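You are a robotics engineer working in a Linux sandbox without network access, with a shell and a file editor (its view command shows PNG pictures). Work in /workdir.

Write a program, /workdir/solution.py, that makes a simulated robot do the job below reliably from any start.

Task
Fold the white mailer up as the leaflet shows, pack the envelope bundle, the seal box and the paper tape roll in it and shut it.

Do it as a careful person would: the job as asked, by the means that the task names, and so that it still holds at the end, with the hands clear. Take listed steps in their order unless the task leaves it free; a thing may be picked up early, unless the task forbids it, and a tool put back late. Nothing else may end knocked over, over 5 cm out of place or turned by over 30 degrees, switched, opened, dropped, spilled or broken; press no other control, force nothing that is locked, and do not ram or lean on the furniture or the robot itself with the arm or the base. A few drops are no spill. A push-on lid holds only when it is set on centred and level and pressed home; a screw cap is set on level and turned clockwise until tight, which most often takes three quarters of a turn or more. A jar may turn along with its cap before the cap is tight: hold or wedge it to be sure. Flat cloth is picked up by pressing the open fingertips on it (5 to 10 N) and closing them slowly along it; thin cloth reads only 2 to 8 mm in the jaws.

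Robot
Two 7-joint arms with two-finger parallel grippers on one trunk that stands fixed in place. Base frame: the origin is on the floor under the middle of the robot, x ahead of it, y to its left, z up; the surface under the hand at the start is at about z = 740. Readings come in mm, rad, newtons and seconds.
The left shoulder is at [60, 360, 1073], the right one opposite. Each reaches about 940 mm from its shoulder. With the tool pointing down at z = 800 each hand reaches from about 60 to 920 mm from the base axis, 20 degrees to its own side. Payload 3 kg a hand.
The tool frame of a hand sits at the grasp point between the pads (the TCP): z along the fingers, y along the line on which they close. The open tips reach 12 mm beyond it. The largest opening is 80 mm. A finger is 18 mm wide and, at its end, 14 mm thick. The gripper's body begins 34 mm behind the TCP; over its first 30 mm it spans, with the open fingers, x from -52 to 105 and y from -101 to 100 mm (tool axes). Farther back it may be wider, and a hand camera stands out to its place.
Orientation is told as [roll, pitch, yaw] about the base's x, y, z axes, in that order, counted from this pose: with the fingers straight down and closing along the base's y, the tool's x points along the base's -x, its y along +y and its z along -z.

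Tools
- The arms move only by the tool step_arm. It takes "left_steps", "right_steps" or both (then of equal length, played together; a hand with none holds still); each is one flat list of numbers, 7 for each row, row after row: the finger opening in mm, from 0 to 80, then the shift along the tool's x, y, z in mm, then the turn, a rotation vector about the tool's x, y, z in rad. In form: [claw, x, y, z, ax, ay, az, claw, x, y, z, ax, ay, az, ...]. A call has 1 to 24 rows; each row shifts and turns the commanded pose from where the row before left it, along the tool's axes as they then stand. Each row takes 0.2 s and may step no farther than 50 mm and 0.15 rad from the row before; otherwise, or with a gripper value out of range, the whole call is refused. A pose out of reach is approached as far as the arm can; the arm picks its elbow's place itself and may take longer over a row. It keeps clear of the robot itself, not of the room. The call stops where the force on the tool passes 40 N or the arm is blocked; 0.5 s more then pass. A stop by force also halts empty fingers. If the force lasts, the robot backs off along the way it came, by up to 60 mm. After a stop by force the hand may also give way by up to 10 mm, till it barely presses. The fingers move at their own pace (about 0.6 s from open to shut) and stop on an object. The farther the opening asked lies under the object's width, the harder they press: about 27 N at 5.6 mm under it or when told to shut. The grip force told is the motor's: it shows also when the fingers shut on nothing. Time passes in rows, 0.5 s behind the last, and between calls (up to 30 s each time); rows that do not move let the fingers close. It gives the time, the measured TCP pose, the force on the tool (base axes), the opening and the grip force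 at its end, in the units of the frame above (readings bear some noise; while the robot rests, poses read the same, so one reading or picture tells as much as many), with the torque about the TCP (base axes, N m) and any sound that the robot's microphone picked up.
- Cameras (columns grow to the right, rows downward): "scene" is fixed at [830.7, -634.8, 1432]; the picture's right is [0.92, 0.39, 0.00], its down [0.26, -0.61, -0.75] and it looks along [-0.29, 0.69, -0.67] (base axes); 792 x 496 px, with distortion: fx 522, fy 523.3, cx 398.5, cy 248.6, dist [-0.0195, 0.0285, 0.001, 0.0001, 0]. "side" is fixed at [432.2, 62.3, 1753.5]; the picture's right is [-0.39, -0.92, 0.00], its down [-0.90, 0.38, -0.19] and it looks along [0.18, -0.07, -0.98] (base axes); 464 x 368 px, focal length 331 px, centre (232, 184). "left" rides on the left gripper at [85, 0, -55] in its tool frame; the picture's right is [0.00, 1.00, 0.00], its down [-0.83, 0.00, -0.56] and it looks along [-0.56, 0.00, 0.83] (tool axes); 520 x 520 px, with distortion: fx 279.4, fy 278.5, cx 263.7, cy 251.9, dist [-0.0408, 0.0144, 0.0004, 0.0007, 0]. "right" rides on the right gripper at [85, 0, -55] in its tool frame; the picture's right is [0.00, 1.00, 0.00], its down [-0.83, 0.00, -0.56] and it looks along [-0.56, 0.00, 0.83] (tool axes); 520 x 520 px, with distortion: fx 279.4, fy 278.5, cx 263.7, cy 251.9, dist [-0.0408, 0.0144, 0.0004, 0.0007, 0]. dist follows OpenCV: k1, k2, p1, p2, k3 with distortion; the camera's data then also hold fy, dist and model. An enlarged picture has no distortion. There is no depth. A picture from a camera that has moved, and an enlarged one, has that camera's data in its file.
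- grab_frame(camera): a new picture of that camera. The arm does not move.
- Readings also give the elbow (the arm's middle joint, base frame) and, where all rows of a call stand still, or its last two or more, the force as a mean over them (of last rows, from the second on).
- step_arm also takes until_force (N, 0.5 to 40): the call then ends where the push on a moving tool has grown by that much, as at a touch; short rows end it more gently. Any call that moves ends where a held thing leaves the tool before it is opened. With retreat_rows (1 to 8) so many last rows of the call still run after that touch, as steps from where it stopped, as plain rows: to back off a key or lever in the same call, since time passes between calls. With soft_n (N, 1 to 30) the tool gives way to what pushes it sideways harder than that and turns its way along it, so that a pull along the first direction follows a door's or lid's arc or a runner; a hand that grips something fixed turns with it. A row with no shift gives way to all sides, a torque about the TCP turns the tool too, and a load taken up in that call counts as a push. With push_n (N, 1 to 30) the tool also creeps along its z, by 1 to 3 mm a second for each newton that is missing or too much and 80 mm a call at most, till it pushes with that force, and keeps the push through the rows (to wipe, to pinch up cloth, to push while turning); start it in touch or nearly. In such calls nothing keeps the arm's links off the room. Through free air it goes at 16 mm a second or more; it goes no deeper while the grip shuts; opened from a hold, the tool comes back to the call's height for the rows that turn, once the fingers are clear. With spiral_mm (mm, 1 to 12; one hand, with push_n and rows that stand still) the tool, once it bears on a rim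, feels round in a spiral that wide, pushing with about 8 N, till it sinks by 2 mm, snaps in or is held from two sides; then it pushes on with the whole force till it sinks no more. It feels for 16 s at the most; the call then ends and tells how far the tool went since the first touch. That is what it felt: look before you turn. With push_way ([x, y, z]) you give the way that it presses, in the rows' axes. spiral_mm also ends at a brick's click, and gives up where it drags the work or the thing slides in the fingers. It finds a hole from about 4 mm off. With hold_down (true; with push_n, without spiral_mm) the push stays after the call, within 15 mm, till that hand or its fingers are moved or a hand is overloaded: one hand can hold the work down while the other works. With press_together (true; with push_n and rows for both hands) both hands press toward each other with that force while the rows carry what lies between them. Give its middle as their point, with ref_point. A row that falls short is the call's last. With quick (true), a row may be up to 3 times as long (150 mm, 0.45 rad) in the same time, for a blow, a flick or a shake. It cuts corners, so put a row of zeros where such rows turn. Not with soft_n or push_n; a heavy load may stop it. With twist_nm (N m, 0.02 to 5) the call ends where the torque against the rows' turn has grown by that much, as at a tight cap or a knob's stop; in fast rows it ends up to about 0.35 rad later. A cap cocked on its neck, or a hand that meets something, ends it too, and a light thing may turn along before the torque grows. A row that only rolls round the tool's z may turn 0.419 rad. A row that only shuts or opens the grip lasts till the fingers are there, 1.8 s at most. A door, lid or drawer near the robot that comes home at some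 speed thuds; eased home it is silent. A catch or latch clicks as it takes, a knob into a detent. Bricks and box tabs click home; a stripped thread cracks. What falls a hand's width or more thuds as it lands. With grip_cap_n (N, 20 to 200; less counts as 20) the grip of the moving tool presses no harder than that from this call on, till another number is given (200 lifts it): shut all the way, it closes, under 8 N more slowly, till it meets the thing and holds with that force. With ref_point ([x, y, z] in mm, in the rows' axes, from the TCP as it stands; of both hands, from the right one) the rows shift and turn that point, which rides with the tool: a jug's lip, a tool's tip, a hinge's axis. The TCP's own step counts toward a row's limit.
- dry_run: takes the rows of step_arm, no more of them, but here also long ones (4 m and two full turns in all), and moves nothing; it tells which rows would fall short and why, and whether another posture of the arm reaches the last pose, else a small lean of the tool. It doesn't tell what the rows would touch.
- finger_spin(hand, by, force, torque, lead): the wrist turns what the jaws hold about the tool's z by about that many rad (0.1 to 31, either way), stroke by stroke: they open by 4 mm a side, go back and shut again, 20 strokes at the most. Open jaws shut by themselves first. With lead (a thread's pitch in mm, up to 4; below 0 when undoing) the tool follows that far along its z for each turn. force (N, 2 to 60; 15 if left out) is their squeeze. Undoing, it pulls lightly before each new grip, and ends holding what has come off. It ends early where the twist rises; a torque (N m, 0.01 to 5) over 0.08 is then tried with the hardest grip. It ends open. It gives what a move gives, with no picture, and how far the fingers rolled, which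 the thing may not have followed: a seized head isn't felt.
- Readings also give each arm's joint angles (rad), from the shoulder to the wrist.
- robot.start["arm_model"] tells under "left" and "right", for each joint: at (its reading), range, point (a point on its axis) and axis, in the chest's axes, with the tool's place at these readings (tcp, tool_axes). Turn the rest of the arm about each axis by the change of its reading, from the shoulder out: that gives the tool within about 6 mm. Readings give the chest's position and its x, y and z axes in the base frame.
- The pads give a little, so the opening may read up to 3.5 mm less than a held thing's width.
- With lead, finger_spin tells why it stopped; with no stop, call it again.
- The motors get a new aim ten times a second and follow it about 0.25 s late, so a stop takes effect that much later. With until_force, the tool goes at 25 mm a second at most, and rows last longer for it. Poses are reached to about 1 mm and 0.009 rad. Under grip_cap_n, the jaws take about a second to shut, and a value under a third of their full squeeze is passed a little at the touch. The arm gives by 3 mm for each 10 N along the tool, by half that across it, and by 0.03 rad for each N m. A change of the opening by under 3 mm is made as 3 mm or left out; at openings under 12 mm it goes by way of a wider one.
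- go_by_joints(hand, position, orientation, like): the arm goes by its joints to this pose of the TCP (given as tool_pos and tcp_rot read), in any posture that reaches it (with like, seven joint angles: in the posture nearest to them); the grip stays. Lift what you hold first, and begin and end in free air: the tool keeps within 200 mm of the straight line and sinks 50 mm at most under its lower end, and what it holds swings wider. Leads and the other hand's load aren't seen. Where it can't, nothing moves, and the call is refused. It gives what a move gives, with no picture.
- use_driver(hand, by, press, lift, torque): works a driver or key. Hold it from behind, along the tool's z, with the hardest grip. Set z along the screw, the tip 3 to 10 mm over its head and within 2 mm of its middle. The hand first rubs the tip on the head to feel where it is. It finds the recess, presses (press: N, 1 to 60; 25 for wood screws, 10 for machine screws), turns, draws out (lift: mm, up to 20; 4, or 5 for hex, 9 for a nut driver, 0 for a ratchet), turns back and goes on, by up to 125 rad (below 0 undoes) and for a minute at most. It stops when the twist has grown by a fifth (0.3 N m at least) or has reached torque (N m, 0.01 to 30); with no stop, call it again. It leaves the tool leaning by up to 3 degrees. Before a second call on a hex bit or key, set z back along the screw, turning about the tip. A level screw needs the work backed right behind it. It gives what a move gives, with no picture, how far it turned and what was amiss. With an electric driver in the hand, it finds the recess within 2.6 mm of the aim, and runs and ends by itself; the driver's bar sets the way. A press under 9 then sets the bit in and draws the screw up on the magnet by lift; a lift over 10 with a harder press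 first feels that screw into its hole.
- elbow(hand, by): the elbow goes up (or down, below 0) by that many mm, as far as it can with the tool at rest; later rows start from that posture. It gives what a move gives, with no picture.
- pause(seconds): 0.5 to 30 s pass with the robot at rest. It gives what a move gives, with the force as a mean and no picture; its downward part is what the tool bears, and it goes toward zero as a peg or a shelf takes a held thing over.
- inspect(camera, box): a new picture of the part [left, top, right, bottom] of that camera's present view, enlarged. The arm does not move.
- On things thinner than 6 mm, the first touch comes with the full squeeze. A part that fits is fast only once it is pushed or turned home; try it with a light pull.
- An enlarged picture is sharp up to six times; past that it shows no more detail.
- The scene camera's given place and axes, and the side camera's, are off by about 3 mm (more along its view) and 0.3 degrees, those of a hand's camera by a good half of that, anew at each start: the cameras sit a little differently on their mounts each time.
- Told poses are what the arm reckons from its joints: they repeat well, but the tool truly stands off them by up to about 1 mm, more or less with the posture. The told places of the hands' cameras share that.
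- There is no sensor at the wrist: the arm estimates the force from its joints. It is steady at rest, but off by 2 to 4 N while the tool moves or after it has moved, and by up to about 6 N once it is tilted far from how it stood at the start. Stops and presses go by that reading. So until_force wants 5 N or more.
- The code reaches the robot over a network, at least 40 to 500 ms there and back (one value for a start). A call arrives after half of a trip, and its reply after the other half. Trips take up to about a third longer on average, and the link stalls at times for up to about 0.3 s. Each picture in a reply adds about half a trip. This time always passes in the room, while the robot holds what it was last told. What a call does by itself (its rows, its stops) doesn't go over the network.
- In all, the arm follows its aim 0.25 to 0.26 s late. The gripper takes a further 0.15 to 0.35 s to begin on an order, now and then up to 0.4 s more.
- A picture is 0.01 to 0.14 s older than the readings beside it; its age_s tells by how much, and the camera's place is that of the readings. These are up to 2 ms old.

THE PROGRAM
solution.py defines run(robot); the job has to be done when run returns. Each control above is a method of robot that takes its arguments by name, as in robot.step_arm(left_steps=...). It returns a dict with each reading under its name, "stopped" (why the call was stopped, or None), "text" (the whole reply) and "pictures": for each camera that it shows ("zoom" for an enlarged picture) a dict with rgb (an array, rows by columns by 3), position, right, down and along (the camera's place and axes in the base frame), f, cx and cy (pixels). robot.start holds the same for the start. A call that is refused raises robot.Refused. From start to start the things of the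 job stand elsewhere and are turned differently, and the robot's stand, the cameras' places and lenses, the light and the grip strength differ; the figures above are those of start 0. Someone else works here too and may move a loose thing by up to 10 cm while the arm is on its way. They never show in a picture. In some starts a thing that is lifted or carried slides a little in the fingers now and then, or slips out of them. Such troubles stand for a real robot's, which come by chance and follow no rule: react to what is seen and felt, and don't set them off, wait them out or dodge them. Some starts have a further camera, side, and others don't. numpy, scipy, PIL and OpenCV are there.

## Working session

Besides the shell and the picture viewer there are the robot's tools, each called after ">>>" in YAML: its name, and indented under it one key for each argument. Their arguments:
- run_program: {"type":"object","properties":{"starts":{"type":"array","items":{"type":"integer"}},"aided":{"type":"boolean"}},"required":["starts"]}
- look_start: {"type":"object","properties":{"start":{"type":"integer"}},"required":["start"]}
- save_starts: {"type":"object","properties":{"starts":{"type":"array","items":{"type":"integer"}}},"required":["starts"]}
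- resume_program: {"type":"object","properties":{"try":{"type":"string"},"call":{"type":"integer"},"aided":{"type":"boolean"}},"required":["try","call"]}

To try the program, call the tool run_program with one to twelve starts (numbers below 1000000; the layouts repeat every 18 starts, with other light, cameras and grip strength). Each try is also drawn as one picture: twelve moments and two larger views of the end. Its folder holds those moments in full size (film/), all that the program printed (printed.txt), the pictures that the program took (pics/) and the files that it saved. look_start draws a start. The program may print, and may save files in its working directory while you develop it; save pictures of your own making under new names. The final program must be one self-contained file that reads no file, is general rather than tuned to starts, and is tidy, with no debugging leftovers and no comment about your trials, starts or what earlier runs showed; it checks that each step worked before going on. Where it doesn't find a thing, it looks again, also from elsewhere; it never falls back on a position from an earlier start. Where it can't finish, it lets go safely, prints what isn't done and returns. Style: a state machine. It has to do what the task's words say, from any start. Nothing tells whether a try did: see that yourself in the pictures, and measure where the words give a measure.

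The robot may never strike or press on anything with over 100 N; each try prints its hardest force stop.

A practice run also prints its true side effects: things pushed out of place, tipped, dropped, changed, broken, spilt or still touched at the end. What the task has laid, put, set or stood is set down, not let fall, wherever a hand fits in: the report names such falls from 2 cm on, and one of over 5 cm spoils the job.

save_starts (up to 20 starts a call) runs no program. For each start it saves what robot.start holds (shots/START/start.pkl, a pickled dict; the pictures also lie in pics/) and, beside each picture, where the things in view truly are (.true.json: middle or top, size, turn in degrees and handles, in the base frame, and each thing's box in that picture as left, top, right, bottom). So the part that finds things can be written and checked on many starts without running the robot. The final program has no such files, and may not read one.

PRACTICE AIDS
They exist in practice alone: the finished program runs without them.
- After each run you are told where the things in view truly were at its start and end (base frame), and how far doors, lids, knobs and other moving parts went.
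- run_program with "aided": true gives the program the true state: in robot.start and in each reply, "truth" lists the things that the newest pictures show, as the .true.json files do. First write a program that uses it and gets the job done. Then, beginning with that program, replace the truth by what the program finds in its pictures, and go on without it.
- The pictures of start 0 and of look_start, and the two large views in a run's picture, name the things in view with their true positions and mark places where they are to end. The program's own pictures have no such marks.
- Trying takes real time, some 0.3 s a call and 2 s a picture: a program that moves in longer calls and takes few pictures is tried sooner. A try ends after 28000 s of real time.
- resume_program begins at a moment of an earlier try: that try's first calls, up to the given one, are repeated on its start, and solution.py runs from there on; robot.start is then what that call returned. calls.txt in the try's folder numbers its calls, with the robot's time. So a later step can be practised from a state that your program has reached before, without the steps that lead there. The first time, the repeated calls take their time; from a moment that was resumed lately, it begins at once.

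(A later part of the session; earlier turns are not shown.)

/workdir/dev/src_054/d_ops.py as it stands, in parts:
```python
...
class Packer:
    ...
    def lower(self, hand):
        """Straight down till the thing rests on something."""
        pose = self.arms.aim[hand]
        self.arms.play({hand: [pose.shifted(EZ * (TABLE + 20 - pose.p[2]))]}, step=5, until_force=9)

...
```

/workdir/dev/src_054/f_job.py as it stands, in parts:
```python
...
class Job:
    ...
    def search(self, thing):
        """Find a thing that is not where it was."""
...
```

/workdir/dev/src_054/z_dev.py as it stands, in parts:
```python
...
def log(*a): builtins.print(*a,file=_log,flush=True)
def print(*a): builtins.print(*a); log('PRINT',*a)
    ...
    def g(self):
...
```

View /workdir/pics/m.png

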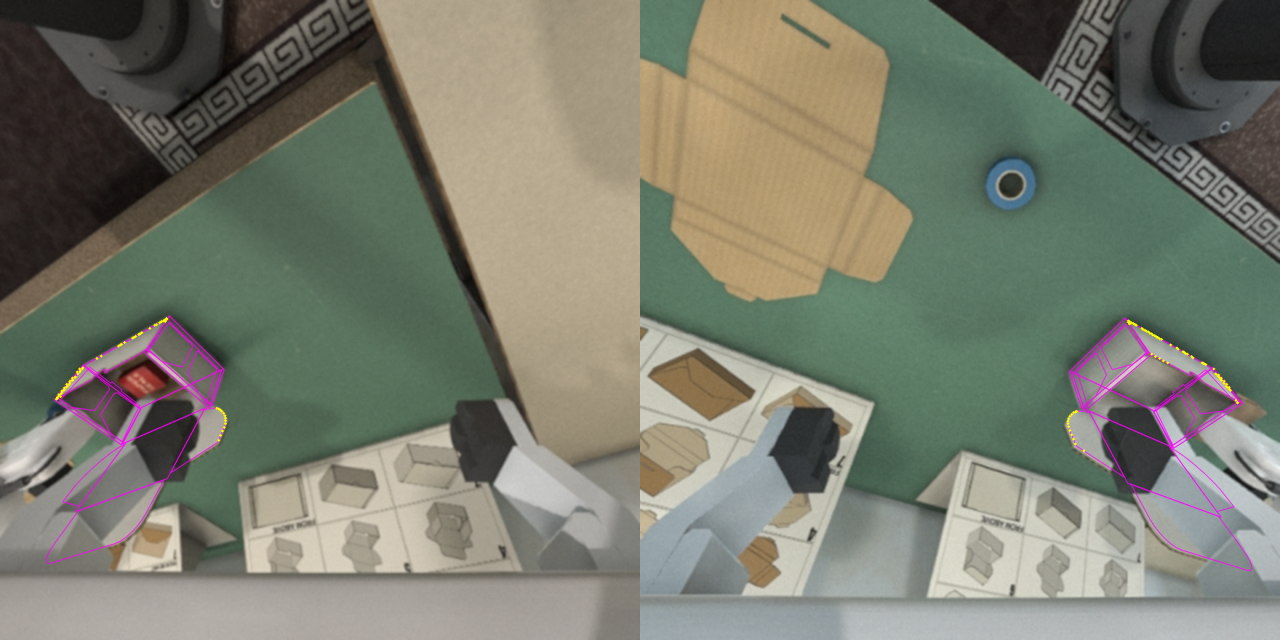

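```bash
cd /workdir; grep SURVEY runs/054_start132/log.txt runs/054_start140/log.txt | cut -c1-220; grep -n 'STATE roll_side' runs/054_start132/log.txt; sed -n '/STATE roll_side.*side=1 /,$p' runs/054_start132/log.txt | sed -E 's/ (bw|fw|l[fb]e|liw|low|lr)=(8[7-9]|9[0-2])\b//g; s/\.0\b//g; s/ +/ /g' | cut -c1-190 | grep -v 'look:\|aside' | head -75
```

```text
runs/054_start132/log.txt:  SURVEY d=(0.7,0.7,0.1)  flat (593.0, -123.0, 0.0) up (545.0, -100.0, -90.0) {'left': (-1, 1), 'right': (1, -1)} {'blue': (452.0, -312.0, 0.0)}
runs/054_start132/log.txt:  SURVEY d=(1.1,0.9,0.2)  flat (593.0, -123.0, 0.0) up (545.0, -100.0, -90.0) {'left': (-1, 1), 'right': (1, -1)} {}
runs/054_start140/log.txt:  SURVEY d=(1.5,0.6,-0.1)  flat (643.0, -223.0, 0.0) up (545.0, -200.0, -90.0) {'left': (-1, 1), 'right': (1, -1)} {'brown': (542.0, 132.0, 0.0), 'blue': (680.0, -450.0, 0.0)}
runs/054_start140/log.txt:  SURVEY d=(1.5,0.6,0.1)  flat (643.0, -223.0, 0.0) up (545.0, -200.0, -90.0) {'left': (-1, 1), 'right': (1, -1)} {'blue': (680.0, -450.0, 0.0)}
runs/054_start140/log.txt:  SURVEY d=(1.3,0.7,0.0)  flat (643.0, -223.0, 0.0) up (545.0, -200.0, -90.0) {'left': (-1, 1), 'right': (1, -1)} {}
205:STATE roll_side @196 side=-1 held=('right', (54, 20)) t=385
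225:STATE roll_side @215 side=-1 held=('right', (54, 20)) t=428
278:STATE roll_side @261 side=1 held=('left', (-54, 20)) t=520
297:STATE roll_side @278 side=1 held=('left', (-54, 20)) t=557
319:STATE roll_side @299 side=1 held=None t=600
329:STATE roll_side @308 side=1 held=('left', (-54, 20)) t=615
351:STATE roll_side @329 side=1 held=None t=657
361:STATE roll_side @338 side=1 held=('left', (-54, 20)) t=672
383:STATE roll_side @359 side=1 held=None t=714
393:STATE roll_side @368 side=1 held=('left', (-54, 20)) t=729
STATE roll_side @261 side=1 held=('left', (-54, 20)) t=520
[262] 525s roll_side:1069 R[ 536 -344 777]F[-1 -1 0]o0 | ([544, -100], -90, 0) rr=8 
[263] 526s roll_side:1069 R[ 536 -344 777]F[-1 0 0]o0 | ([544, -100], -90, 0) rr=8 
[264] 527s roll_side:1070 R[ 536 -344 753]F[ 0 -1 0]o0 | ([544, -100], -90, 0) rr=8 
[265] 528s roll_side:1071 R[ 536 -329 753]F[ 1 -2 -1]o0 | ([544, -100], -90, 0) row=2 rr=8 
[266] 534s roll_side:1072 R[ 536 -243 868]F[ 1 -1 1]o48 | ([544, -100], -90, 1) rfe=88 riw=10 row=64 rr=25 rw=3 
[267] 535s roll_side:1072 R[ 535 -237 870]F[ 0 -1 0]o80 | ([544, -100], -90, 1) rfe=88 riw=8 row=77 rr=22 rw=3 
[268] 539s roll_side:1073 R[ 535 -184 818]F[ 2 -1 2]o80 | ([544, -100], -90, 1) rbe=90 rfe=90 riw=11 row=90 rr=70 rw=3 
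[269] 540s roll_side:1074 R[ 535 -178 809]F[ 0 -1 3]o80 | ([544, -100], -90, 1) rbe=90 rfe=90 riw=9 row=90 rr=81 rw=3 
[270] 545s roll_side:1075 R[ 535 -178 786]F[0 4 0]o18 | ([544, -101], -90, 0) rbe=89 rfe=89 riw=76 row=89 rr=89 
[271] 546s lock_side:1091 R[ 535 -178 787]F[0 2 0]o16 | ([544, -101], -90, 0) rbe=89 rfe=89 riw=82 row=89 rr=85 
[272] 548s lock_side:1091 R[ 535 -179 789]F[-2 2 -1]o14 | ([544, -102], -90, 1) rbe=89 rfe=89 riw=92 row=89 rr=78 
[273] 550s lock_side:1091 R[ 535 -179 792]F[-1 -1 -2]o12 | ([544, -101], -90, 2) rbe=89 rfe=89 riw=100 row=89 rr=73 
[274] 551s lock_side:1103 R[ 535 -179 793]F[-1 0 0]o60 | ([544, -101], -90, 1) rbe=89 rfe=89 riw=101 row=89 rr=73 
[275] 552s lock_side:1104 R[ 524 -179 845]F[ 0 0 -1]o60 | ([544, -101], -90, 1) rbe=89 rfe=89 riw=100 row=89 rr=73 rw=3 
 TRACK ['row', 'rr', 'riw'] share=0.94 1.8s d=(-0.1,6.7,0.5) riw=72/56!!
STATE start_side @278 side=1 held=('left', (-54, 20)) t=557
STATE roll_side @278 side=1 held=('left', (-54, 20)) t=557
[279] 563s roll_side:1069 R[ 536 -337 776]F[-1 -2 -1]o0 | ([544, -101], -90, 1) rr=53 
[280] 564s roll_side:1069 R[ 538 -339 777]F[ 0 -2 -1]o0 | ([544, -101], -90, 1) rr=53 
[281] 565s roll_side:1070 R[ 536 -339 754]F[ 0 1 -1]o0 | ([544, -101], -90, 1) rr=53 
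[282] 566s roll_side:1071 R[ 537 -324 754]F[ 1 0 -2]o0 | ([544, -101], -90, 1) row=51 rr=53 
[283] 572s roll_side:1072 R[ 537 -238 868]F[ 2 -1 -2]o49 | ([544, -101], -90, 1) rfe=88 riw=56 row=51 rr=53 rw=3 
[284] 573s roll_side:1072 R[ 536 -232 869]F[ 1 -1 0]o80 | ([544, -101], -90, 1) rfe=88 riw=56 row=51 rr=53 rw=3 
[285] 577s roll_side:1073 R[ 536 -180 819]F[ 1 -2 4]o80 | ([544, -99], -90, 0) rbe=86 rfe=88 riw=48 row=49 rr=70 rw=3 
[286] 578s roll_side:1074 R[ 537 -177 814]F[ -2 -12 16]o80 | ([544, -98], -90, 0) rbe=87 rfe=88 riw=-2 row=48 rr=115 rw=3 
[287] 580s roll_side:1075 R[ 539 -161 820]F[ 0 -1 2]o65 | ([544, -96], -89, 0) rbe=87 rfe=87 riw=13 row=57 rr=98 rw=3 STOP stopped in row 8 (right hand): the force on the tool passed its lim
[288] 581s roll_side:1075 R[ 540 -162 820]F[ 0 -1 6]o45 | ([545, -95], -89, 0) rbe=89 rfe=89 riw=10 row=62 rr=98 rw=3 STOP stopped in row 2 (right hand): the force on the tool passed its lim
PRINT While locking the sides: a hand is blocked.
[289] 583s back_off:1601 R[ 538 -170 878]F[ 1 1 -2]o70 | ([545, -96], -89, 0) l=4 riw=6 rr=64 rw=3 
[292] 590s back_off:1601 L[491 -26 842]F[ 0 0 -2]o28 | ([546, -95], -90, 0) l=4 rfe=88 
[297] 600s go_by_joints right [-1.7 1.1 2.1 2.4 -0.7 1.3 -0.5] [-1.7 1.1 2.1 2.4 -0.7 1.3 -0.5] 
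 TRACK ['row', 'rr', 'riw'] share=0.81 3.2s d=(-1,0.7,0.1) rr=14/64!! riw=61/6!! rw=0/3/88
STATE roll_side @299 side=1 held=None t=600
[300] 606s pinch_front:1015 L[471 -41 834]F[1 0 0]o50 | ([546, -95], -90, 0) l=4 rfe=88 
[301] 607s pinch_front:1015 L[471 -41 834]F[1 1 0]o50 | ([546, -95], -90, 0) l=4 rfe=88 
 CONFIRM share=0.88 d=(-1,0.7,0.1) l=9/4
[303] 610s pinch_front:1017 L[492 -40 786]F[-1 1 -1]o20 | ([546, -95], -90, 0) l=4 rbe=86 rfe=88 
[304] 611s pinch_front:1018 L[492 -40 786]F[-1 0 -1]o3 | ([545, -95], -90, 0) l=4 rbe=86 rfe=88 
[307] 615s go_by_joints right [-1.5 1.1 2. 2.5 -1. 1.2 0.2] [-1.5 1.1 2.1 2.5 -1. 1.1 0.2] 
 TRACK [] share=0.97 0.2s d=(-0.6,0.7,0.1) rbe=88/86
STATE roll_side @308 side=1 held=('left', (-54, 20)) t=615
[309] 619s roll_side:1069 R[ 536 -339 777]F[-1 -2 0]o0 | ([545, -95], -90, 0) rr=64 
[310] 620s roll_side:1069 R[ 536 -339 777]F[-1 -2 0]o0 | ([545, -95], -90, 0) rr=64 
[311] 621s roll_side:1070 R[ 536 -338 754]F[0 0 0]o0 | ([545, -95], -90, 0) rr=64 
[312] 623s roll_side:1071 R[ 536 -324 753]F[-1 -1 -1]o0 | ([545, -96], -90, 0) row=50 rr=64 
[313] 628s roll_side:1072 R[ 537 -237 867]F[ 0 0 -1]o49 | ([545, -95], -90, 0) rfe=88 riw=6 row=50 rr=64 rw=3 
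[314] 630s roll_side:1072 R[ 536 -231 869]F[ 1 -1 1]o80 | ([545, -96], -90, 0) rfe=88 riw=6 row=50 rr=64 rw=3 
[315] 633s roll_side:1073 R[ 536 -179 817]F[ 0 -3 3]o80 | ([545, -95], -90, 0) rbe=86 rfe=88 riw=6 row=47 rr=87 rw=3 
[316] 634s roll_side:1074 R[ 537 -176 812]F[ 0 -8 11]o80 | ([545, -94], -89, 0) rbe=85 rfe=88 riw=-9 row=45 rr=122 rw=3 
[317] 637s roll_side:1075 R[ 538 -161 818]F[2 0 1]o68 | ([546, -92], -89, 0) rbe=87 rfe=88 riw=11 row=53 rr=101 rw=3 STOP stopped in row 8 (right hand): the force on the tool passed its limi
[318] 638s roll_side:1075 R[ 539 -162 818]F[ 0 -2 6]o45 | ([546, -90], -89, 0) rbe=90 rfe=90 riw=5 row=59 rr=103 rw=3 STOP stopped in row 3 (right hand): the force on the tool passed its lim
PRINT While locking the sides: a hand is blocked.
[319] 640s back_off:1601 R[ 539 -170 877]F[ 1 1 -2]o70 | ([546, -91], -89, 0) l=4 rfe=88 riw=6 rr=69 rw=3 
[322] 647s back_off:1601 L[491 -20 843]F[ 0 0 -1]o28 | ([546, -91], -90, 0) l=5 rfe=88 
[327] 657s go_by_joints right [-1.7 1.1 2.1 2.4 -0.7 1.3 -0.5] [-1.7 1.1 2.1 2.4 -0.7 1.3 -0.5] 
 TRACK ['row', 'rr', 'riw'] share=0.85 3.7s d=(-0.2,1,0.3) rr=5/69!! riw=74/6!! rw=0/3/88
STATE roll_side @329 side=1 held=None t=657
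[330] 664s pinch_front:1015 L[470 -36 833]F[0 0 0]o50 | ([546, -91], -90, 0) l=5 rfe=88 
[331] 664s pinch_front:1015 L[472 -37 833]F[1 1 0]o50 | ([546, -91], -90, 0) l=5 rfe=88 
 CONFIRM share=0.90 d=(-0.2,1,0.3) l=9/5
[333] 667s pinch_front:1017 L[494 -36 786]F[ 0 1 -2]o20 | ([546, -91], -90, 0) l=5 rbe=87 rfe=88 
[334] 668s pinch_front:1018 L[494 -36 786]F[ 2 1 -1]o3 | ([546, -91], -90, 0) l=5 rbe=87 rfe=88 
[337] 672s go_by_joints right [-1.5 1.1 2. 2.5 -1. 1.2 0.2] [-1.5 1.1 2. 2.5 -1. 1.1 0.2] 
 TRACK [] share=0.99 0.2s d=(-0.4,0.9,-0.1) 
STATE roll_side @338 side=1 held=('left', (-54, 20)) t=672
[339] 677s roll_side:1069 R[ 535 -335 776]F[0 1 0]o0 | ([546, -91], -90, 0) rr=69 
[340] 678s roll_side:1069 R[ 536 -334 776]F[-1 1 0]o0 | ([546, -91], -90, 0) rr=69 
[341] 679s roll_side:1070 R[ 536 -334 753]F[ 0 0 -1]o0 | ([546, -91], -90, 0) rr=69 
[342] 680s roll_side:1071 R[ 536 -319 753]F[ 0 -1 0]o0 | ([546, -91], -90, 0) row=50 rr=69 
[343] 686s roll_side:1072 R[ 537 -232 868]F[ 1 0 -2]o49 | ([546, -91], -90, 0) rfe=88 riw=6 row=50 rr=69 rw=3 
[344] 687s roll_side:1072 R[ 537 -226 869]F[-1 0 0]o80 | ([546, -91], -90, 0) rfe=88 riw=6 row=50 rr=69 rw=3 
[345] 691s roll_side:1073 R[ 537 -174 817]F[ 1 -1 2]o80 | ([546, -91], -90, 0) rbe=87 rfe=88 riw=6 row=47 rr=88 rw=3 
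[346] 692s roll_side:1074 R[ 538 -171 812]F[-1 -8 13]o80 | ([546, -90], -90, 0) rbe=86 rfe=88 riw=-12 row=46 rr=124 rw=3 
[347] 694s roll_side:1075 R[ 539 -155 819]F[1 0 1]o58 | ([547, -88], -90, 0) rbe=87 rfe=88 riw=7 row=58 rr=102 rw=3 STOP stopped in row 8 (right hand): the force on the tool passed its limit
```

```bash
cd /workdir; sed -n '/STATE calibrate/,$p' runs/054_start140/log.txt | sed -E 's/\.0\b//g; s/ +/ /g' | cut -c1-130 | head -24
```

```text
STATE calibrate @83 side=-1 held=None t=193
[84] 198s stand_aside:1585 R[ 450 -552 1029]F[ 0 0 -1]o80 | ([640, -223], 0, 0) 
[85] 199s stand_aside:1585 R[ 450 -552 1030]F[ 0 -1 0]o80 | ([640, -223], 0, 0) 
[86] 202s calibrate:1673 L[573 -92 982]F[ 1 -1 0]o80 | ([640, -223], 0, 0) 
[87] 203s calibrate:1673 L[574 -90 982]F[ 1 -1 0]o80 | ([640, -223], 0, 0) 
[89] 206s calibrate:1673 L[ 590 -37 1051]F[ 0 -1 0]o80 | ([640, -223], 0, 0) 
[90] 207s calibrate:1673 L[ 590 -39 1050]F[ 0 0 -1]o80 | ([640, -223], 0, 0) 
[92] 211s calibrate:1673 L[ 634 -189 1004]F[ 1 -1 1]o80 | ([640, -223], 0, 0) 
PRINT While measuring the blank: a place is out of reach.
[93] 214s stand_aside:1585 R[ 450 -552 1030]F[ 1 -2 0]o80 | ([640, -223], 0, 0) 
[94] 215s stand_aside:1585 R[ 450 -552 1029]F[ 1 -3 0]o80 | ([640, -223], 0, 0) 
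[95] 219s stand_aside:1585 L[ 450 108 1030]F[1 0 0]o80 | ([640, -223], 0, 0) 
[96] 220s stand_aside:1585 L[ 450 108 1030]F[0 0 0]o80 | ([640, -223], 0, 0) 
[97] 224s look:1486 L[ 590 -3 1051]F[1 0 0]o80 R[ 589 -284 1051]F[ 1 -2 0]o80 | ([640, -223], 0, 0) 
[98] 225s look:1486 L[ 589 -4 1052]F[1 0 0]o80 R[ 590 -286 1052]F[ 1 -2 0]o80 | ([640, -223], 0, 0) 
 TRACK [] share=0.91 0.1s d=(1.1,0.7,-0.5) 
STATE calibrate @100 side=-1 held=None t=225
[101] 230s stand_aside:1585 R[ 450 -553 1029]F[ 0 -2 0]o80 | ([640, -223], 0, 0) 
[102] 231s stand_aside:1585 R[ 450 -553 1031]F[ 0 -2 0]o80 | ([640, -223], 0, 0) 
[103] 234s calibrate:1673 L[573 -93 982]F[ 2 -1 0]o80 | ([640, -223], 0, 0) 
[104] 235s calibrate:1673 L[573 -91 982]F[ 0 -1 1]o80 | ([640, -223], 0, 0) 
[106] 238s calibrate:1673 L[ 590 -38 1051]F[ 0 -2 0]o80 | ([640, -223], 0, 0) 
[107] 240s calibrate:1673 L[ 590 -39 1050]F[1 0 1]o80 | ([640, -223], 0, 0) 
[109] 243s calibrate:1673 L[ 635 -189 1001]F[1 0 0]o80 | ([640, -223], 0, 0) 
```

```bash
cd /workdir; cat > dev/locks.py <<'E'
import re,sys,glob
for d in sorted(glob.glob(f'/workdir/runs/{sys.argv[1]}*')):
    out=None; tr=''
    for l in open(d+'/log.txt'):
        if 'TRACK' in l: tr=re.search(r'd=\(([^)]*)\)',l); tr=tr and tr[1]
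        if l.startswith('STATE'):
            if out: print(d[-8:],*out)
            out=None
        m=re.match(r'\[\d+\] \S+ (roll_side|lock_side):(\d+) ([LR])\[ *(\S+) +(\S+) +(\d+)\]F\[(.*?)\]o(\d+) \| \(.*, ([\d.]+)\) (.*)',l)
        if m:
            s=m[3].lower(); A=dict(re.findall(r'(\w+)=(-?\d+)',m[10])); g=lambda k:A.get(s+k,'?')
            if out is None: out=[m[3],f'({tr})']; n=0
            if m[1]=='roll_side': last=f"o{m[8]}:{g('r')}/{g('iw')}t{float(m[9]):.0f}"
            else:
                if n==0: out.append(last)
                n+=1; out.append(f"z{int(m[6])-740}o{m[8]}:{g('r')}/{g('iw')}"+('*' if 'click' in l else ''))
E
python3 dev/locks.py 054 | cut -c1-210
```

```text
start127 R (0.0,-0.4,-0.1) o9:71/109t0 z46o9:72/108 z46o12:70/107 z33o11:70/107 z33o12:71/106 z33o11:70/107 z33o12:71/106 z33o10:70/108 z33o12:70/108 z33o10:70/109 z32o13:86/93* z38o13:87/93 z38o60:87/93 z105o6
start127 L (-1.3,0.4,-0.4) o17:86/80t1 z46o13:74/99 z49o10:70/108 z49o12:70/107 z34o11:70/107 z34o12:70/107 z34o11:70/107 z34o12:71/106 z34o9:74/106 z32o12:91/88* z38o12:91/89 z38o60:91/89 z105o60:91/89
start129 L (-0.3,0.4,0.3) o10:71/109t0 z46o9:70/110 z46o12:70/106 z33o11:70/107 z33o12:71/107 z33o11:70/108 z33o12:71/107 z33o9:74/106 z32o12:81/98* z38o12:81/98 z38o60:81/98 z105o60:81/98
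start129 R (-0.1,0.5,0.2) o15:80/88t1 z46o9:69/111 z46o12:71/105 z34o11:70/107 z34o12:71/107 z34o11:70/107 z34o12:71/107 z33o9:80/100 z32o12:91/88* z38o12:90/89 z38o60:90/89 z105o60:90/89
start132 L (-0.5,1.6,0.3) o10:70/108t0 z46o9:71/109 z46o12:70/106 z34o9:72/108 z32o12:88/91* z38o12:88/91 z38o60:88/91 z105o60:88/91
start132 R (-0.4,0.8,0.2) o18:89/76t0 z47o16:85/82 z49o14:78/92 z52o12:73/100 z53o60:73/101 z105o60:73/100
start132 R (-0.1,6.7,0.5)
start132 R (-0.6,0.7,0.1)
start132 R (-0.4,0.9,-0.1)
start134 L (0.6,1.1,-0.1) o11:70/107t0 z46o9:70/110 z47o12:70/108 z36o9:73/107 z34o12:90/90* z39o12:89/90 z39o60:89/90 z106o60:89/90
start134 R (0.3,0.3,-0.1) o14:76/95t1 z46o9:79/102 z46o12:79/100 z32o9:89/92* z32o12:90/90 z38o12:90/90 z38o60:90/90 z106o60:90/90
start135 R (-0.5,-0.4,0.1) o13:73/100t0 z47o23:68/97 z46o9:71/109 z46o11:70/106 z32o10:86/95* z32o12:88/91 z38o12:88/91 z38o60:88/91 z105o60:88/91
start135 L (-1.6,0.6,0.1) o17:87/79t1 z46o14:76/95 z49o10:70/108 z49o12:70/108 z33o10:70/108 z33o12:70/108 z33o11:70/108 z33o12:70/108 z33o9:76/104 z31o12:90/89* z39o12:90/89 z38o60:90/89 z105o60:90/89
start137 R (-0.6,-0.4,-0.1) o12:72/103t0 z46o9:70/110 z46o12:70/105 z34o12:71/105 z34o12:71/105 z33o12:71/106 z33o12:70/106 z33o10:70/108 z34o13:70/109 z33o9:74/106 z32o12:86/94* z38o12:86/93 z38o60:86/93 z105o
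start137 L (-0.4,0.9,-0.1) o17:86/80t1 z46o10:72/108 z46o12:72/102 z33o10:70/108 z33o10:70/108 z33o11:70/106 z33o13:71/106 z33o10:70/109 z31o12:90/89* z38o12:90/89 z38o60:90/89 z105o60:90/89
start138 R (-0.3,-0.1,-0.1) o12:70/105t0 z46o9:70/110 z46o12:69/105 z34o12:71/104 z34o12:71/104 z34o10:70/108 z34o12:70/108 z34o9:72/108 z32o12:83/96* z38o12:84/95 z38o60:84/95 z105o60:84/95
start138 L (-1.6,-0.1,-0.2) o17:86/80t1 z46o13:70/109 z46o9:70/110 z46o12:70/106 z33o9:74/106 z31o12:89/90* z38o12:89/90 z38o60:89/90 z105o60:89/90
start139 R (0.0,0.1,-0.2) o10:72/108t0 z46o9:74/106 z46o12:74/105 z32o10:86/94* z31o12:88/91 z38o12:88/91 z38o60:88/91 z105o60:88/91
start139 L (-0.4,0.2,-0.5) o18:89/76t1 z47o15:80/89 z50o12:72/103 z50o12:71/104 z34o12:71/104 z34o13:71/104 z34o12:71/104 z34o12:71/104 z34o9:73/107 z34o9:74/106 z32o12:90/89* z38o12:90/89 z37o60:90/89 z105o60:
start141 R (0.3,0.1,0.0) o12:72/103t0 z46o10:70/108 z46o12:70/106 z34o12:71/104 z34o12:71/104 z34o11:70/107 z33o10:70/109 z33o10:70/109 z32o9:83/97* z31o12:91/88 z38o12:91/88 z38o60:91/88 z104o60:91/88
start141 L (-1.2,0.1,-0.5) o17:87/79t1 z47o11:70/106 z46o12:70/107 z33o10:70/108 z33o10:70/108 z34o10:72/108 z32o13:86/93* z39o13:86/93 z38o60:86/93 z105o60:86/93
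start142 R (-0.8,-2.5,-0.4) o10:70/109t0 z46o9:70/110 z46o13:69/107 z33o10:76/104 z32o12:86/94* z38o12:86/93 z38o59:86/93 z105o59:86/93
start142 L (-0.7,-1.5,-0.8) o18:90/74t1 z45o9:69/111 z45o9:70/111 z34o10:70/108 z34o12:70/108 z34o11:70/108 z34o12:70/108 z34o9:75/106 z32o12:92/88* z38o12:92/88 z38o60:92/88 z105o60:92/88
start143 R (0.7,-0.9,-0.1) o12:71/104t1 z46o9:71/109 z46o12:70/107 z33o10:70/109 z32o12:89/90* z38o12:89/90 z38o60:89/90 z105o60:89/90
start143 L (0.0,-0.4,-0.3) o17:84/84t1 z46o14:75/97 z48o10:71/109 z49o13:73/101 z34o9:73/107 z32o12:91/89* z38o12:91/89 z38o60:91/89 z104o60:91/89
```

```bash
cd /workdir && wc -l src/*.py && cat src/a_base.py src/b_model.py
```

```text
  289 src/a_base.py
  146 src/b_model.py
  356 src/c_eyes.py
  475 src/d_ops.py
  113 src/e_plan.py
  446 src/f_job.py
  111 src/z_dev.py
 1936 total
"""Fold the white mailer, pack the three things in it and shut it."""
import re
from collections import Counter, namedtuple

import cv2
import numpy as np
from scipy.optimize import least_squares
from scipy.spatial.distance import cdist
from scipy.spatial.transform import Rotation

EX, EY, EZ = np.eye(3)
HANDS = ('left', 'right')
OUTWARD = {'left': 1, 'right': -1}
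TABLE = 740.0       # nominal height of the table top; the hands feel the exact one
OVER_ALL = 260.0    # at this height a hand clears the standing lid
TIP = 11.5          # from the TCP to the end of a finger
FINGER = 13.5       # a fingertip's thickness; it is 2 * HALF wide
HALF = 9.0
DOWN = np.diag([-1.0, 1.0, -1.0])


class Trouble(Exception):
    """A step did not go as planned."""


# ---------------------------------------------------------------- geometry

def vec(*values):
    return np.array(values, float)


def unit(vectors):
    return vectors / (np.linalg.norm(vectors, axis=-1, keepdims=True) + 1e-9)


def cos(degrees):
    return np.cos(np.radians(degrees))


def sin(degrees):
    return np.sin(np.radians(degrees))


def wrap(degrees):
    return (degrees + 180) % 360 - 180


def rot(axis, degrees):
    return Rotation.from_rotvec(np.asarray(axis, float) * np.radians(degrees)).as_matrix()


def rotvec(R):
    return Rotation.from_matrix(R).as_rotvec()


def bearing(direction):
    return np.degrees(np.arctan2(direction[1], direction[0]))


def attitude(heading, lean=0.0, roll=0.0):
    """Tool axes: fingers down, the camera's side toward `heading`; the hand then leans that
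    way by `lean`, and sideways by `roll` (toward the tool's +y)."""
    return rot(EZ, heading - 180) @ rot(EY, -lean) @ rot(EX, -roll) @ DOWN


class Pose(namedtuple('Pose', 'p R opening')):
    """Place and axes of a TCP, with the opening of the jaws."""

    def shifted(self, by):
        return self._replace(p=self.p + by)

    def opened(self, opening):
        return self._replace(opening=opening)

    def toward(self, other, share):
        turn = Rotation.from_rotvec(rotvec(self.R.T @ other.R) * share).as_matrix()
        return Pose(self.p + (other.p - self.p) * share, self.R @ turn, other.opening)


class Frame:
    """A frame that lies on the table: u along its yaw, v to the left of that, z up."""

    def __init__(self, x, y, yaw):
        self.origin = vec(x, y, TABLE)
        self.yaw = yaw
        self.R = rot(EZ, yaw)

    def place(self, points):
        return np.asarray(points, float) @ self.R.T + self.origin

    def local(self, points):
        return (np.asarray(points, float) - self.origin) @ self.R

    def pose(self, point, R, opening, part=(0, 0, 0)):
        """The pose that puts `part` of the hand (tool axes) at `point` of this frame."""
        return Pose(self.place(vec(*point) - R @ vec(*part)), self.R @ R, opening)

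    def toward(self, other, share):
        x, y, _ = self.origin + (other.origin - self.origin) * share
        return Frame(x, y, self.yaw + wrap(other.yaw - self.yaw) * share)


# ---------------------------------------------------------------- the arms

ELBOW_OUT = 64.0    # with its elbow swung out so far, a wrist stays well bent and away from the other arm


def arm_at(model, angles):
    """The TCP's place, the tool's turn and the elbow's swing to the left, at these joint angles."""
    R, shift, joints = np.eye(3), np.zeros(3), []
    for axis, point, at, angle in zip(model['axis'], model['point'], model['at'], angles):
        joints.append(R @ point + shift)
        turned = R @ rot(axis, np.degrees(angle - at))
        R, shift = turned, shift + (R - turned) @ point
    upper_arm, line = joints[3] - joints[0], unit(joints[4] - joints[0])
    up = unit(EZ - line * line[2])
    return R @ model['tcp'] + shift, R, bearing((upper_arm @ up, upper_arm @ np.cross(up, line)))


class Arms:
    """Turns lists of poses into step_arm calls and keeps track of where the hands are told to be."""

    def __init__(self, robot):
        self.robot = robot
        self.reply = robot.start
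        self.clicks = 0
        self.aim = {hand: self.measured(hand) for hand in HANDS}

    def call(self, name, **arguments):
        try:
            reply = getattr(self.robot, name)(**arguments)
        except self.robot.Refused as refusal:
            raise Trouble(f'{name} was refused: {refusal}')
        if 'left_tool_pos' in reply:
            self.reply = reply
        self.clicks += any('click' in line for line in reply['text'].splitlines() if line.startswith('heard'))
        return reply

    def measured(self, hand):
        R = Rotation.from_euler('xyz', self.reply[hand + '_tcp_rot']).as_matrix() @ DOWN
        return Pose(vec(*self.reply[hand + '_tool_pos']), R, float(np.clip(self.reply[hand + '_opening'], 0, 80)))

    def force(self, hand):
        return vec(*self.reply[hand + '_wrist_force'])

    def sync(self, hand):
        self.aim[hand] = self.measured(hand).opened(self.aim[hand].opening)

    def _rows(self, hand, way, step, turn):
        rows, last = [], self.aim[hand]
        for pose in way:
            shift, angle = np.linalg.norm(pose.p - last.p), np.linalg.norm(rotvec(last.R.T @ pose.R))
            count = max(1, int(np.ceil(max(shift / step, angle / turn) - 1e-6)))
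            rows += [last.toward(pose, (i + 1) / count) for i in range(count)]
            last = pose
        return rows

    def _steps(self, hand, rows):
        steps, last = [], self.aim[hand]
        for pose in rows:
            steps += [pose.opening, *last.R.T @ (pose.p - last.p), *rotvec(last.R.T @ pose.R)]
            last = pose
        return [float(value) for value in steps]

    def play(self, ways, step=40.0, turn=0.14, **options):
        """Play the ways (hand -> poses) until a stop; returns its reason and the rows left over."""
        rows = {hand: self._rows(hand, way, step, turn) for hand, way in ways.items()}
        count = max(map(len, rows.values()))
        rows = {hand: way + way[-1:] * (count - len(way)) for hand, way in rows.items()}
        for first in range(0, count, 24):
            part = {hand: way[first:first + 24] for hand, way in rows.items()}
            reply = self.call('step_arm', **{hand + '_steps': self._steps(hand, part[hand]) for hand in part}, **options)
            if reply['stopped']:
                found = re.search(r'row (\d+)', reply['stopped'])
                at = min(first + (int(found.group(1)) - 1 if found else 0), count - 1)
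                for hand, way in rows.items():
                    self.aim[hand] = self.measured(hand).opened(way[at].opening)
                return reply['stopped'], {hand: way[at:] for hand, way in rows.items()}
            for hand in part:
                self.aim[hand] = part[hand][-1]
        return None, None

    def together(self, ways, step=40.0, turn=0.14, **options):
        """Play the ways to their end. One force stop is taken for a jolt; a second means an obstacle."""
        jolts = 0
        for _ in range(12):
            stop, ways = self.play(ways, step, turn, **options)
            if not stop:
                return
            jolts += 'left the tool' not in stop
            if jolts > 1:
                break
        raise Trouble('a hand is blocked')

    def move(self, hand, *way, **options):
        self.together({hand: list(way)}, **options)

    def settle(self, hands):
        """In free air: check that the hands got where they were sent, and reckon on from there."""
        misses = [np.linalg.norm(self.measured(hand).p - self.aim[hand].p) for hand in hands]
        for hand in hands:
            self.sync(hand)
        if max(misses) > 15:
            raise Trouble('a place is out of reach')

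    def heading(self, hand, R):
        """The camera's bearing, counted within the range that this wrist can roll through."""
        lowest = 95 if hand == 'right' else -95
        return (bearing(R[:, 0]) - lowest) % 360 + lowest

    def travel(self, goals, height=250.0):
        """Go up to `height` over the table, across, and down to the goals (hand -> pose)."""
        stages = [{}, {}, {}]
        for hand, goal in goals.items():
            start = self.aim[hand]
            level = np.clip(max(start.p[2], goal.p[2]), TABLE + height, TABLE + max(height, OVER_ALL))
            top0, top1 = (pose.shifted(EZ * max(0, level - pose.p[2])) for pose in (start, goal))
            h0, h1 = self.heading(hand, start.R), self.heading(hand, goal.R)
            plain0, plain1 = top0._replace(R=rot(EZ, -h0) @ start.R), top1._replace(R=rot(EZ, -h1) @ goal.R)
            across = []
            for share in (0.25, 0.5, 0.75, 1):
                pose = plain0.toward(plain1, share)
                across.append(pose._replace(R=rot(EZ, h0 + (h1 - h0) * share) @ pose.R))
            for stage, way in zip(stages, ([top0], across, [goal])):
                stage[hand] = way
        ways = {hand: [] for hand in goals}
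        for stage in stages:
            rows = {}
            for hand, way in stage.items():
                kept, self.aim[hand] = self.aim[hand], (ways[hand] or [self.aim[hand]])[-1]
                rows[hand] = self._rows(hand, way, 45.0, 0.14)
                self.aim[hand] = kept
            count = max(map(len, rows.values()))
            for hand in rows:
                ways[hand] += rows[hand] + rows[hand][-1:] * (count - len(rows[hand]))
        self.together({hand: way + way[-1:] * 3 for hand, way in ways.items()}, step=46.0, turn=0.145)
        self.settle(goals)
        self.together({hand: [goal] for hand, goal in goals.items()})

    def set_elbow(self, hand, swing):
        """High in free air: swing the elbow out by this angle from straight up."""
        model, now = self.robot.start['arm_model'][hand], vec(*self.reply[hand + '_joint angles'])
        place, R, _ = arm_at(model, now)

        def errors(angles):
            new_place, new_R, new_swing = arm_at(model, angles)
            return [*new_place - place, *200 * rotvec(R.T @ new_R), 3 * (OUTWARD[hand] * new_swing - swing)]

        guess = vec(-1.2, 1, 1.7, 2.2, -0.8, 1.3, -0.3) if swing else vec(0.3, 0, 0, 2.2, 0, 1, -0.5)
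        like = least_squares(errors, guess, bounds=np.transpose(model['range'])).x
        if np.abs(like - now).max() > 0.2:
            self.call('go_by_joints', hand=hand, position=self.reply[hand + '_tool_pos'],
                      orientation=self.reply[hand + '_tcp_rot'], like=like.tolist())
            self.sync(hand)

    def grip(self, hand, opening, **options):
        self.move(hand, self.aim[hand].opened(opening), **options)

    def wait(self, seconds):
        self.call('pause', seconds=seconds)

    def touch(self, hand, way, reach=12.0):
        """Feel along `way` until something is met; returns the pose of the touch, or None."""
        stop, _ = self.play({hand: [self.aim[hand].shifted(way * reach)]}, step=1.5, until_force=6)
        if not stop:
            return None
        touched = self.aim[hand]
        self.play({hand: [touched.shifted(-way * 5)]})
        self.sync(hand)
        return touched

    def press(self, hand, newtons=23):
        """Press straight down with this hand and keep pressing."""
        for _ in range(4):
            pose = self.aim[hand]
            stop, _ = self.play({hand: [pose] * 3}, push_n=newtons, hold_down=True, push_way=[float(c) for c in -pose.R[2]])
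            self.sync(hand)
            if not stop and self.force(hand)[2] > newtons / 2:
                return
        raise Trouble('the holding hand does not bear on the card')

    def lift_off(self, hand):
        """End a press."""
        clear = self.aim[hand].shifted(EZ * 40)
        for _ in range(2):
            stop, _ = self.play({hand: [clear]})
            self.sync(hand)
            if not stop:
                break


# ---------------------------------------------------------------- the mailer's measures (mm)

CARD = 2.3
HALF_LENGTH, HALF_DEPTH = 83.3, 51.5    # the floor, to its creases
FRONT_HEIGHT, BACK_HEIGHT = 63.5, 63.1
LID_CHAIN = 219.5                       # back wall, lid and tuck end to end
SIDE_CHAIN = 131.2                      # outer wall, rim and inner wall end to end
SIDE_HALF = 53.0
EAR_TIP = 127.3
PIVOT = vec(0, 43, 0)                   # about this point the flat blank turns in the least room
INNER, RIM = 76.5, 64.15                # where a finished side has the crease of its inner wall
WING_HINGE = 72.0
LID, TUCK = 99.6, 56.8


def rectangle(width, length):
    return tuple((u * width / 2, v * length / 2) for u, v in ((1, 1), (-1, 1), (-1, -1), (1, -1)))


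def circle(diameter):
    return tuple((diameter / 2 * cos(angle), diameter / 2 * sin(angle)) for angle in range(0, 360, 15))


# A thing is gripped `reach` from its middle, which keeps the hand away from the lid, and laid with its middle
# `seat` behind that of the floor. `mark` is the part of its top that lacks its colour.
Thing = namedtuple('Thing', 'name colour height reach seat outline mark')
THINGS = (Thing('envelope bundle', 'brown', 17, 14, 4.5, rectangle(56, 87), rectangle(56, 28)),
          Thing('seal box', 'red', 16, 9, -6, rectangle(40, 52), rectangle(1, 1)),
          Thing('paper tape roll', 'blue', 16, 8, -6, circle(46), circle(27)))

# A panel of the flat blank. It turns about `axis` through `hinge`; a positive fold lifts it inward.
Panel = namedtuple('Panel', 'parent hinge axis outline')
SIDES = {1: 'right', -1: 'left'}


def cut_pattern():
    def arc(u, v, radius, start, end):
        return [(u + radius * cos(angle), v + radius * sin(angle)) for angle in np.linspace(start, end, 7)]

    def across(parent, v, way, half):
        return Panel(parent, (0, v), (way, 0), half + [(-u, v) for u, v in half[::-1]])

    panels = {'floor': across(None, 0, 0, [(83.3, -51.5), (83.3, 51.5)]),
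              'front wall': across('floor', -51.5, -1, [(79.9, -51.5), (79.9, -114.8)] + arc(0, -114.8, 11, 0, 80)),
              'back wall': across('floor', 51.5, 1, [(79.9, 51.5), (79.9, 114.6)]),
              'lid': across('back wall', 114.6, 1, [(72, 114.6), (72, 214.2)]),
              'tuck': across('lid', 214.2, 1, [(67.5, 214.2)] + arc(45.5, 249, 22, 0, 90))}
    ear = [(79.9, 55.3), (123.3, 55.3), (127.3, 58.8), (127.3, 97), (101.9, 111.3), (79.9, 112.8)]
    wing = [(72, 118), (82, 119.5), (95, 125), (107, 134), (116.5, 144.5), (123, 155.5), (126, 165), (126, 188.5), (72, 207.8)]
    inner = [(153.1, 49), (214.3, 45.6), (214.3, 9.5), (217, 9.5)]
    for side, word in SIDES.items():
        for name, parent, outline in (
                ('front ear', 'front wall', [(u, -v) for u, v in ear]),
                ('back ear', 'back wall', ear),
                ('outer wall', 'floor', [(83.3, 53), (146.3, 53), (146.3, -53), (83.3, -53)]),
                ('rim', word + ' outer wall', [(146.3, 53), (153.1, 53), (153.1, -53), (146.3, -53)]),
                ('inner wall', word + ' rim', inner + [(u, -v) for u, v in inner[::-1]]),
                ('wing', 'lid', wing)):
            panels[f'{word} {name}'] = Panel(parent, (side * outline[0][0], 0), (0, -side), [(side * u, v) for u, v in outline])
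    return panels


PANELS = cut_pattern()


def panel_raster():
    """The number of the panel (from 1) at each half millimetre of the flat blank, 0 beside it."""
    raster = np.zeros((1201, 1201), np.uint8)
    for number, panel in enumerate(PANELS.values(), 1):
        cv2.fillPoly(raster, [np.round(vec(*panel.outline) * 2 + 600).astype(np.int32)], number)
    return raster


RASTER = panel_raster()


def panel_at(points):
    cells = np.clip(points[..., :2] * 2 + 600.5, 0, 1200).astype(int)
    return RASTER[cells[..., 1], cells[..., 0]]


def edge_samples(spacing=6.0):
    """Points along the panels' edges: their panel, place, outward direction, and whether the edge is a cut one."""
    samples = []
    for index, panel in enumerate(PANELS.values()):
        corners = vec(*[(u, v, 0) for u, v in panel.outline])
        for start, end in zip(corners, np.roll(corners, -1, 0)):
            length = np.linalg.norm(end - start)
            outward = np.cross(end - start, EZ) / length
            outward *= 1 if panel_at((start + end) / 2 - outward) == index + 1 else -1
            count = int(length / spacing + 0.5)
            samples += [(index, start + (end - start) * (i + 0.5) / count, outward) for i in range(count)]
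    panel, place, outward = map(np.array, zip(*samples))
    return panel, place, outward, panel_at(place + outward) == 0


EDGE_PANEL, EDGE_PLACE, EDGE_OUTWARD, EDGE_CUT = edge_samples()


class Mailer(Frame):
    """Where the mailer lies and how far each panel is folded (degrees)."""

    def __init__(self, x, y, yaw, folds=None):
        super().__init__(x, y, yaw)
        self.folds = dict.fromkeys(PANELS, 0.0) | (folds or {})

    def at(self, frame):
        return Mailer(*frame.origin[:2], frame.yaw, self.folds)

    def folded(self, folds):
        return Mailer(*self.origin[:2], self.yaw, self.folds | folds)

    def panel_frames(self):
        """For each panel, the turn and shift that take its middle plane from the flat blank into the room."""
        frames = {None: (self.R, self.origin + EZ * CARD / 2)}
        for name, panel in PANELS.items():
            R, shift = frames[panel.parent]
            if self.folds[name]:
                hinge, turned = vec(*panel.hinge, 0), R @ rot((*panel.axis, 0), self.folds[name])
                R, shift = turned, shift + (R - turned) @ hinge
            frames[name] = R, shift
        return [np.array(part) for part in zip(*[frames[name] for name in PANELS])]

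    def outlines(self):
        return [vec(*panel.outline) @ R[:, :2].T + shift for panel, R, shift in zip(PANELS.values(), *self.panel_frames())]

    def height(self, name):
        """How far the highest corner of a panel is lifted."""
        return self.outlines()[list(PANELS).index(name)][:, 2].max() - TABLE - CARD / 2

    def edges(self):
        """The edge samples in the room: places, outward directions and their panels' normals."""
        R, shift = (part[EDGE_PANEL] for part in self.panel_frames())
        return np.einsum('nij,nj->ni', R, EDGE_PLACE) + shift, np.einsum('nij,nj->ni', R, EDGE_OUTWARD), R[:, :, 2]

    def first_hit(self, eye, points):
        """How far toward each point a ray from `eye` gets before it meets card, as a share of the way."""
        nearest = np.full(points.shape[:-1], np.inf)
        for number, (R, shift) in enumerate(zip(*self.panel_frames()), 1):
            start, rays = (eye - shift) @ R, (points - eye) @ R
            share = -start[2] / np.where(rays[..., 2] == 0, 1e-9, rays[..., 2])
            hit = (share > 0) & (share < nearest) & (panel_at(start + rays * share[..., None]) == number)
            nearest[hit] = share[hit]
        return nearest
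```

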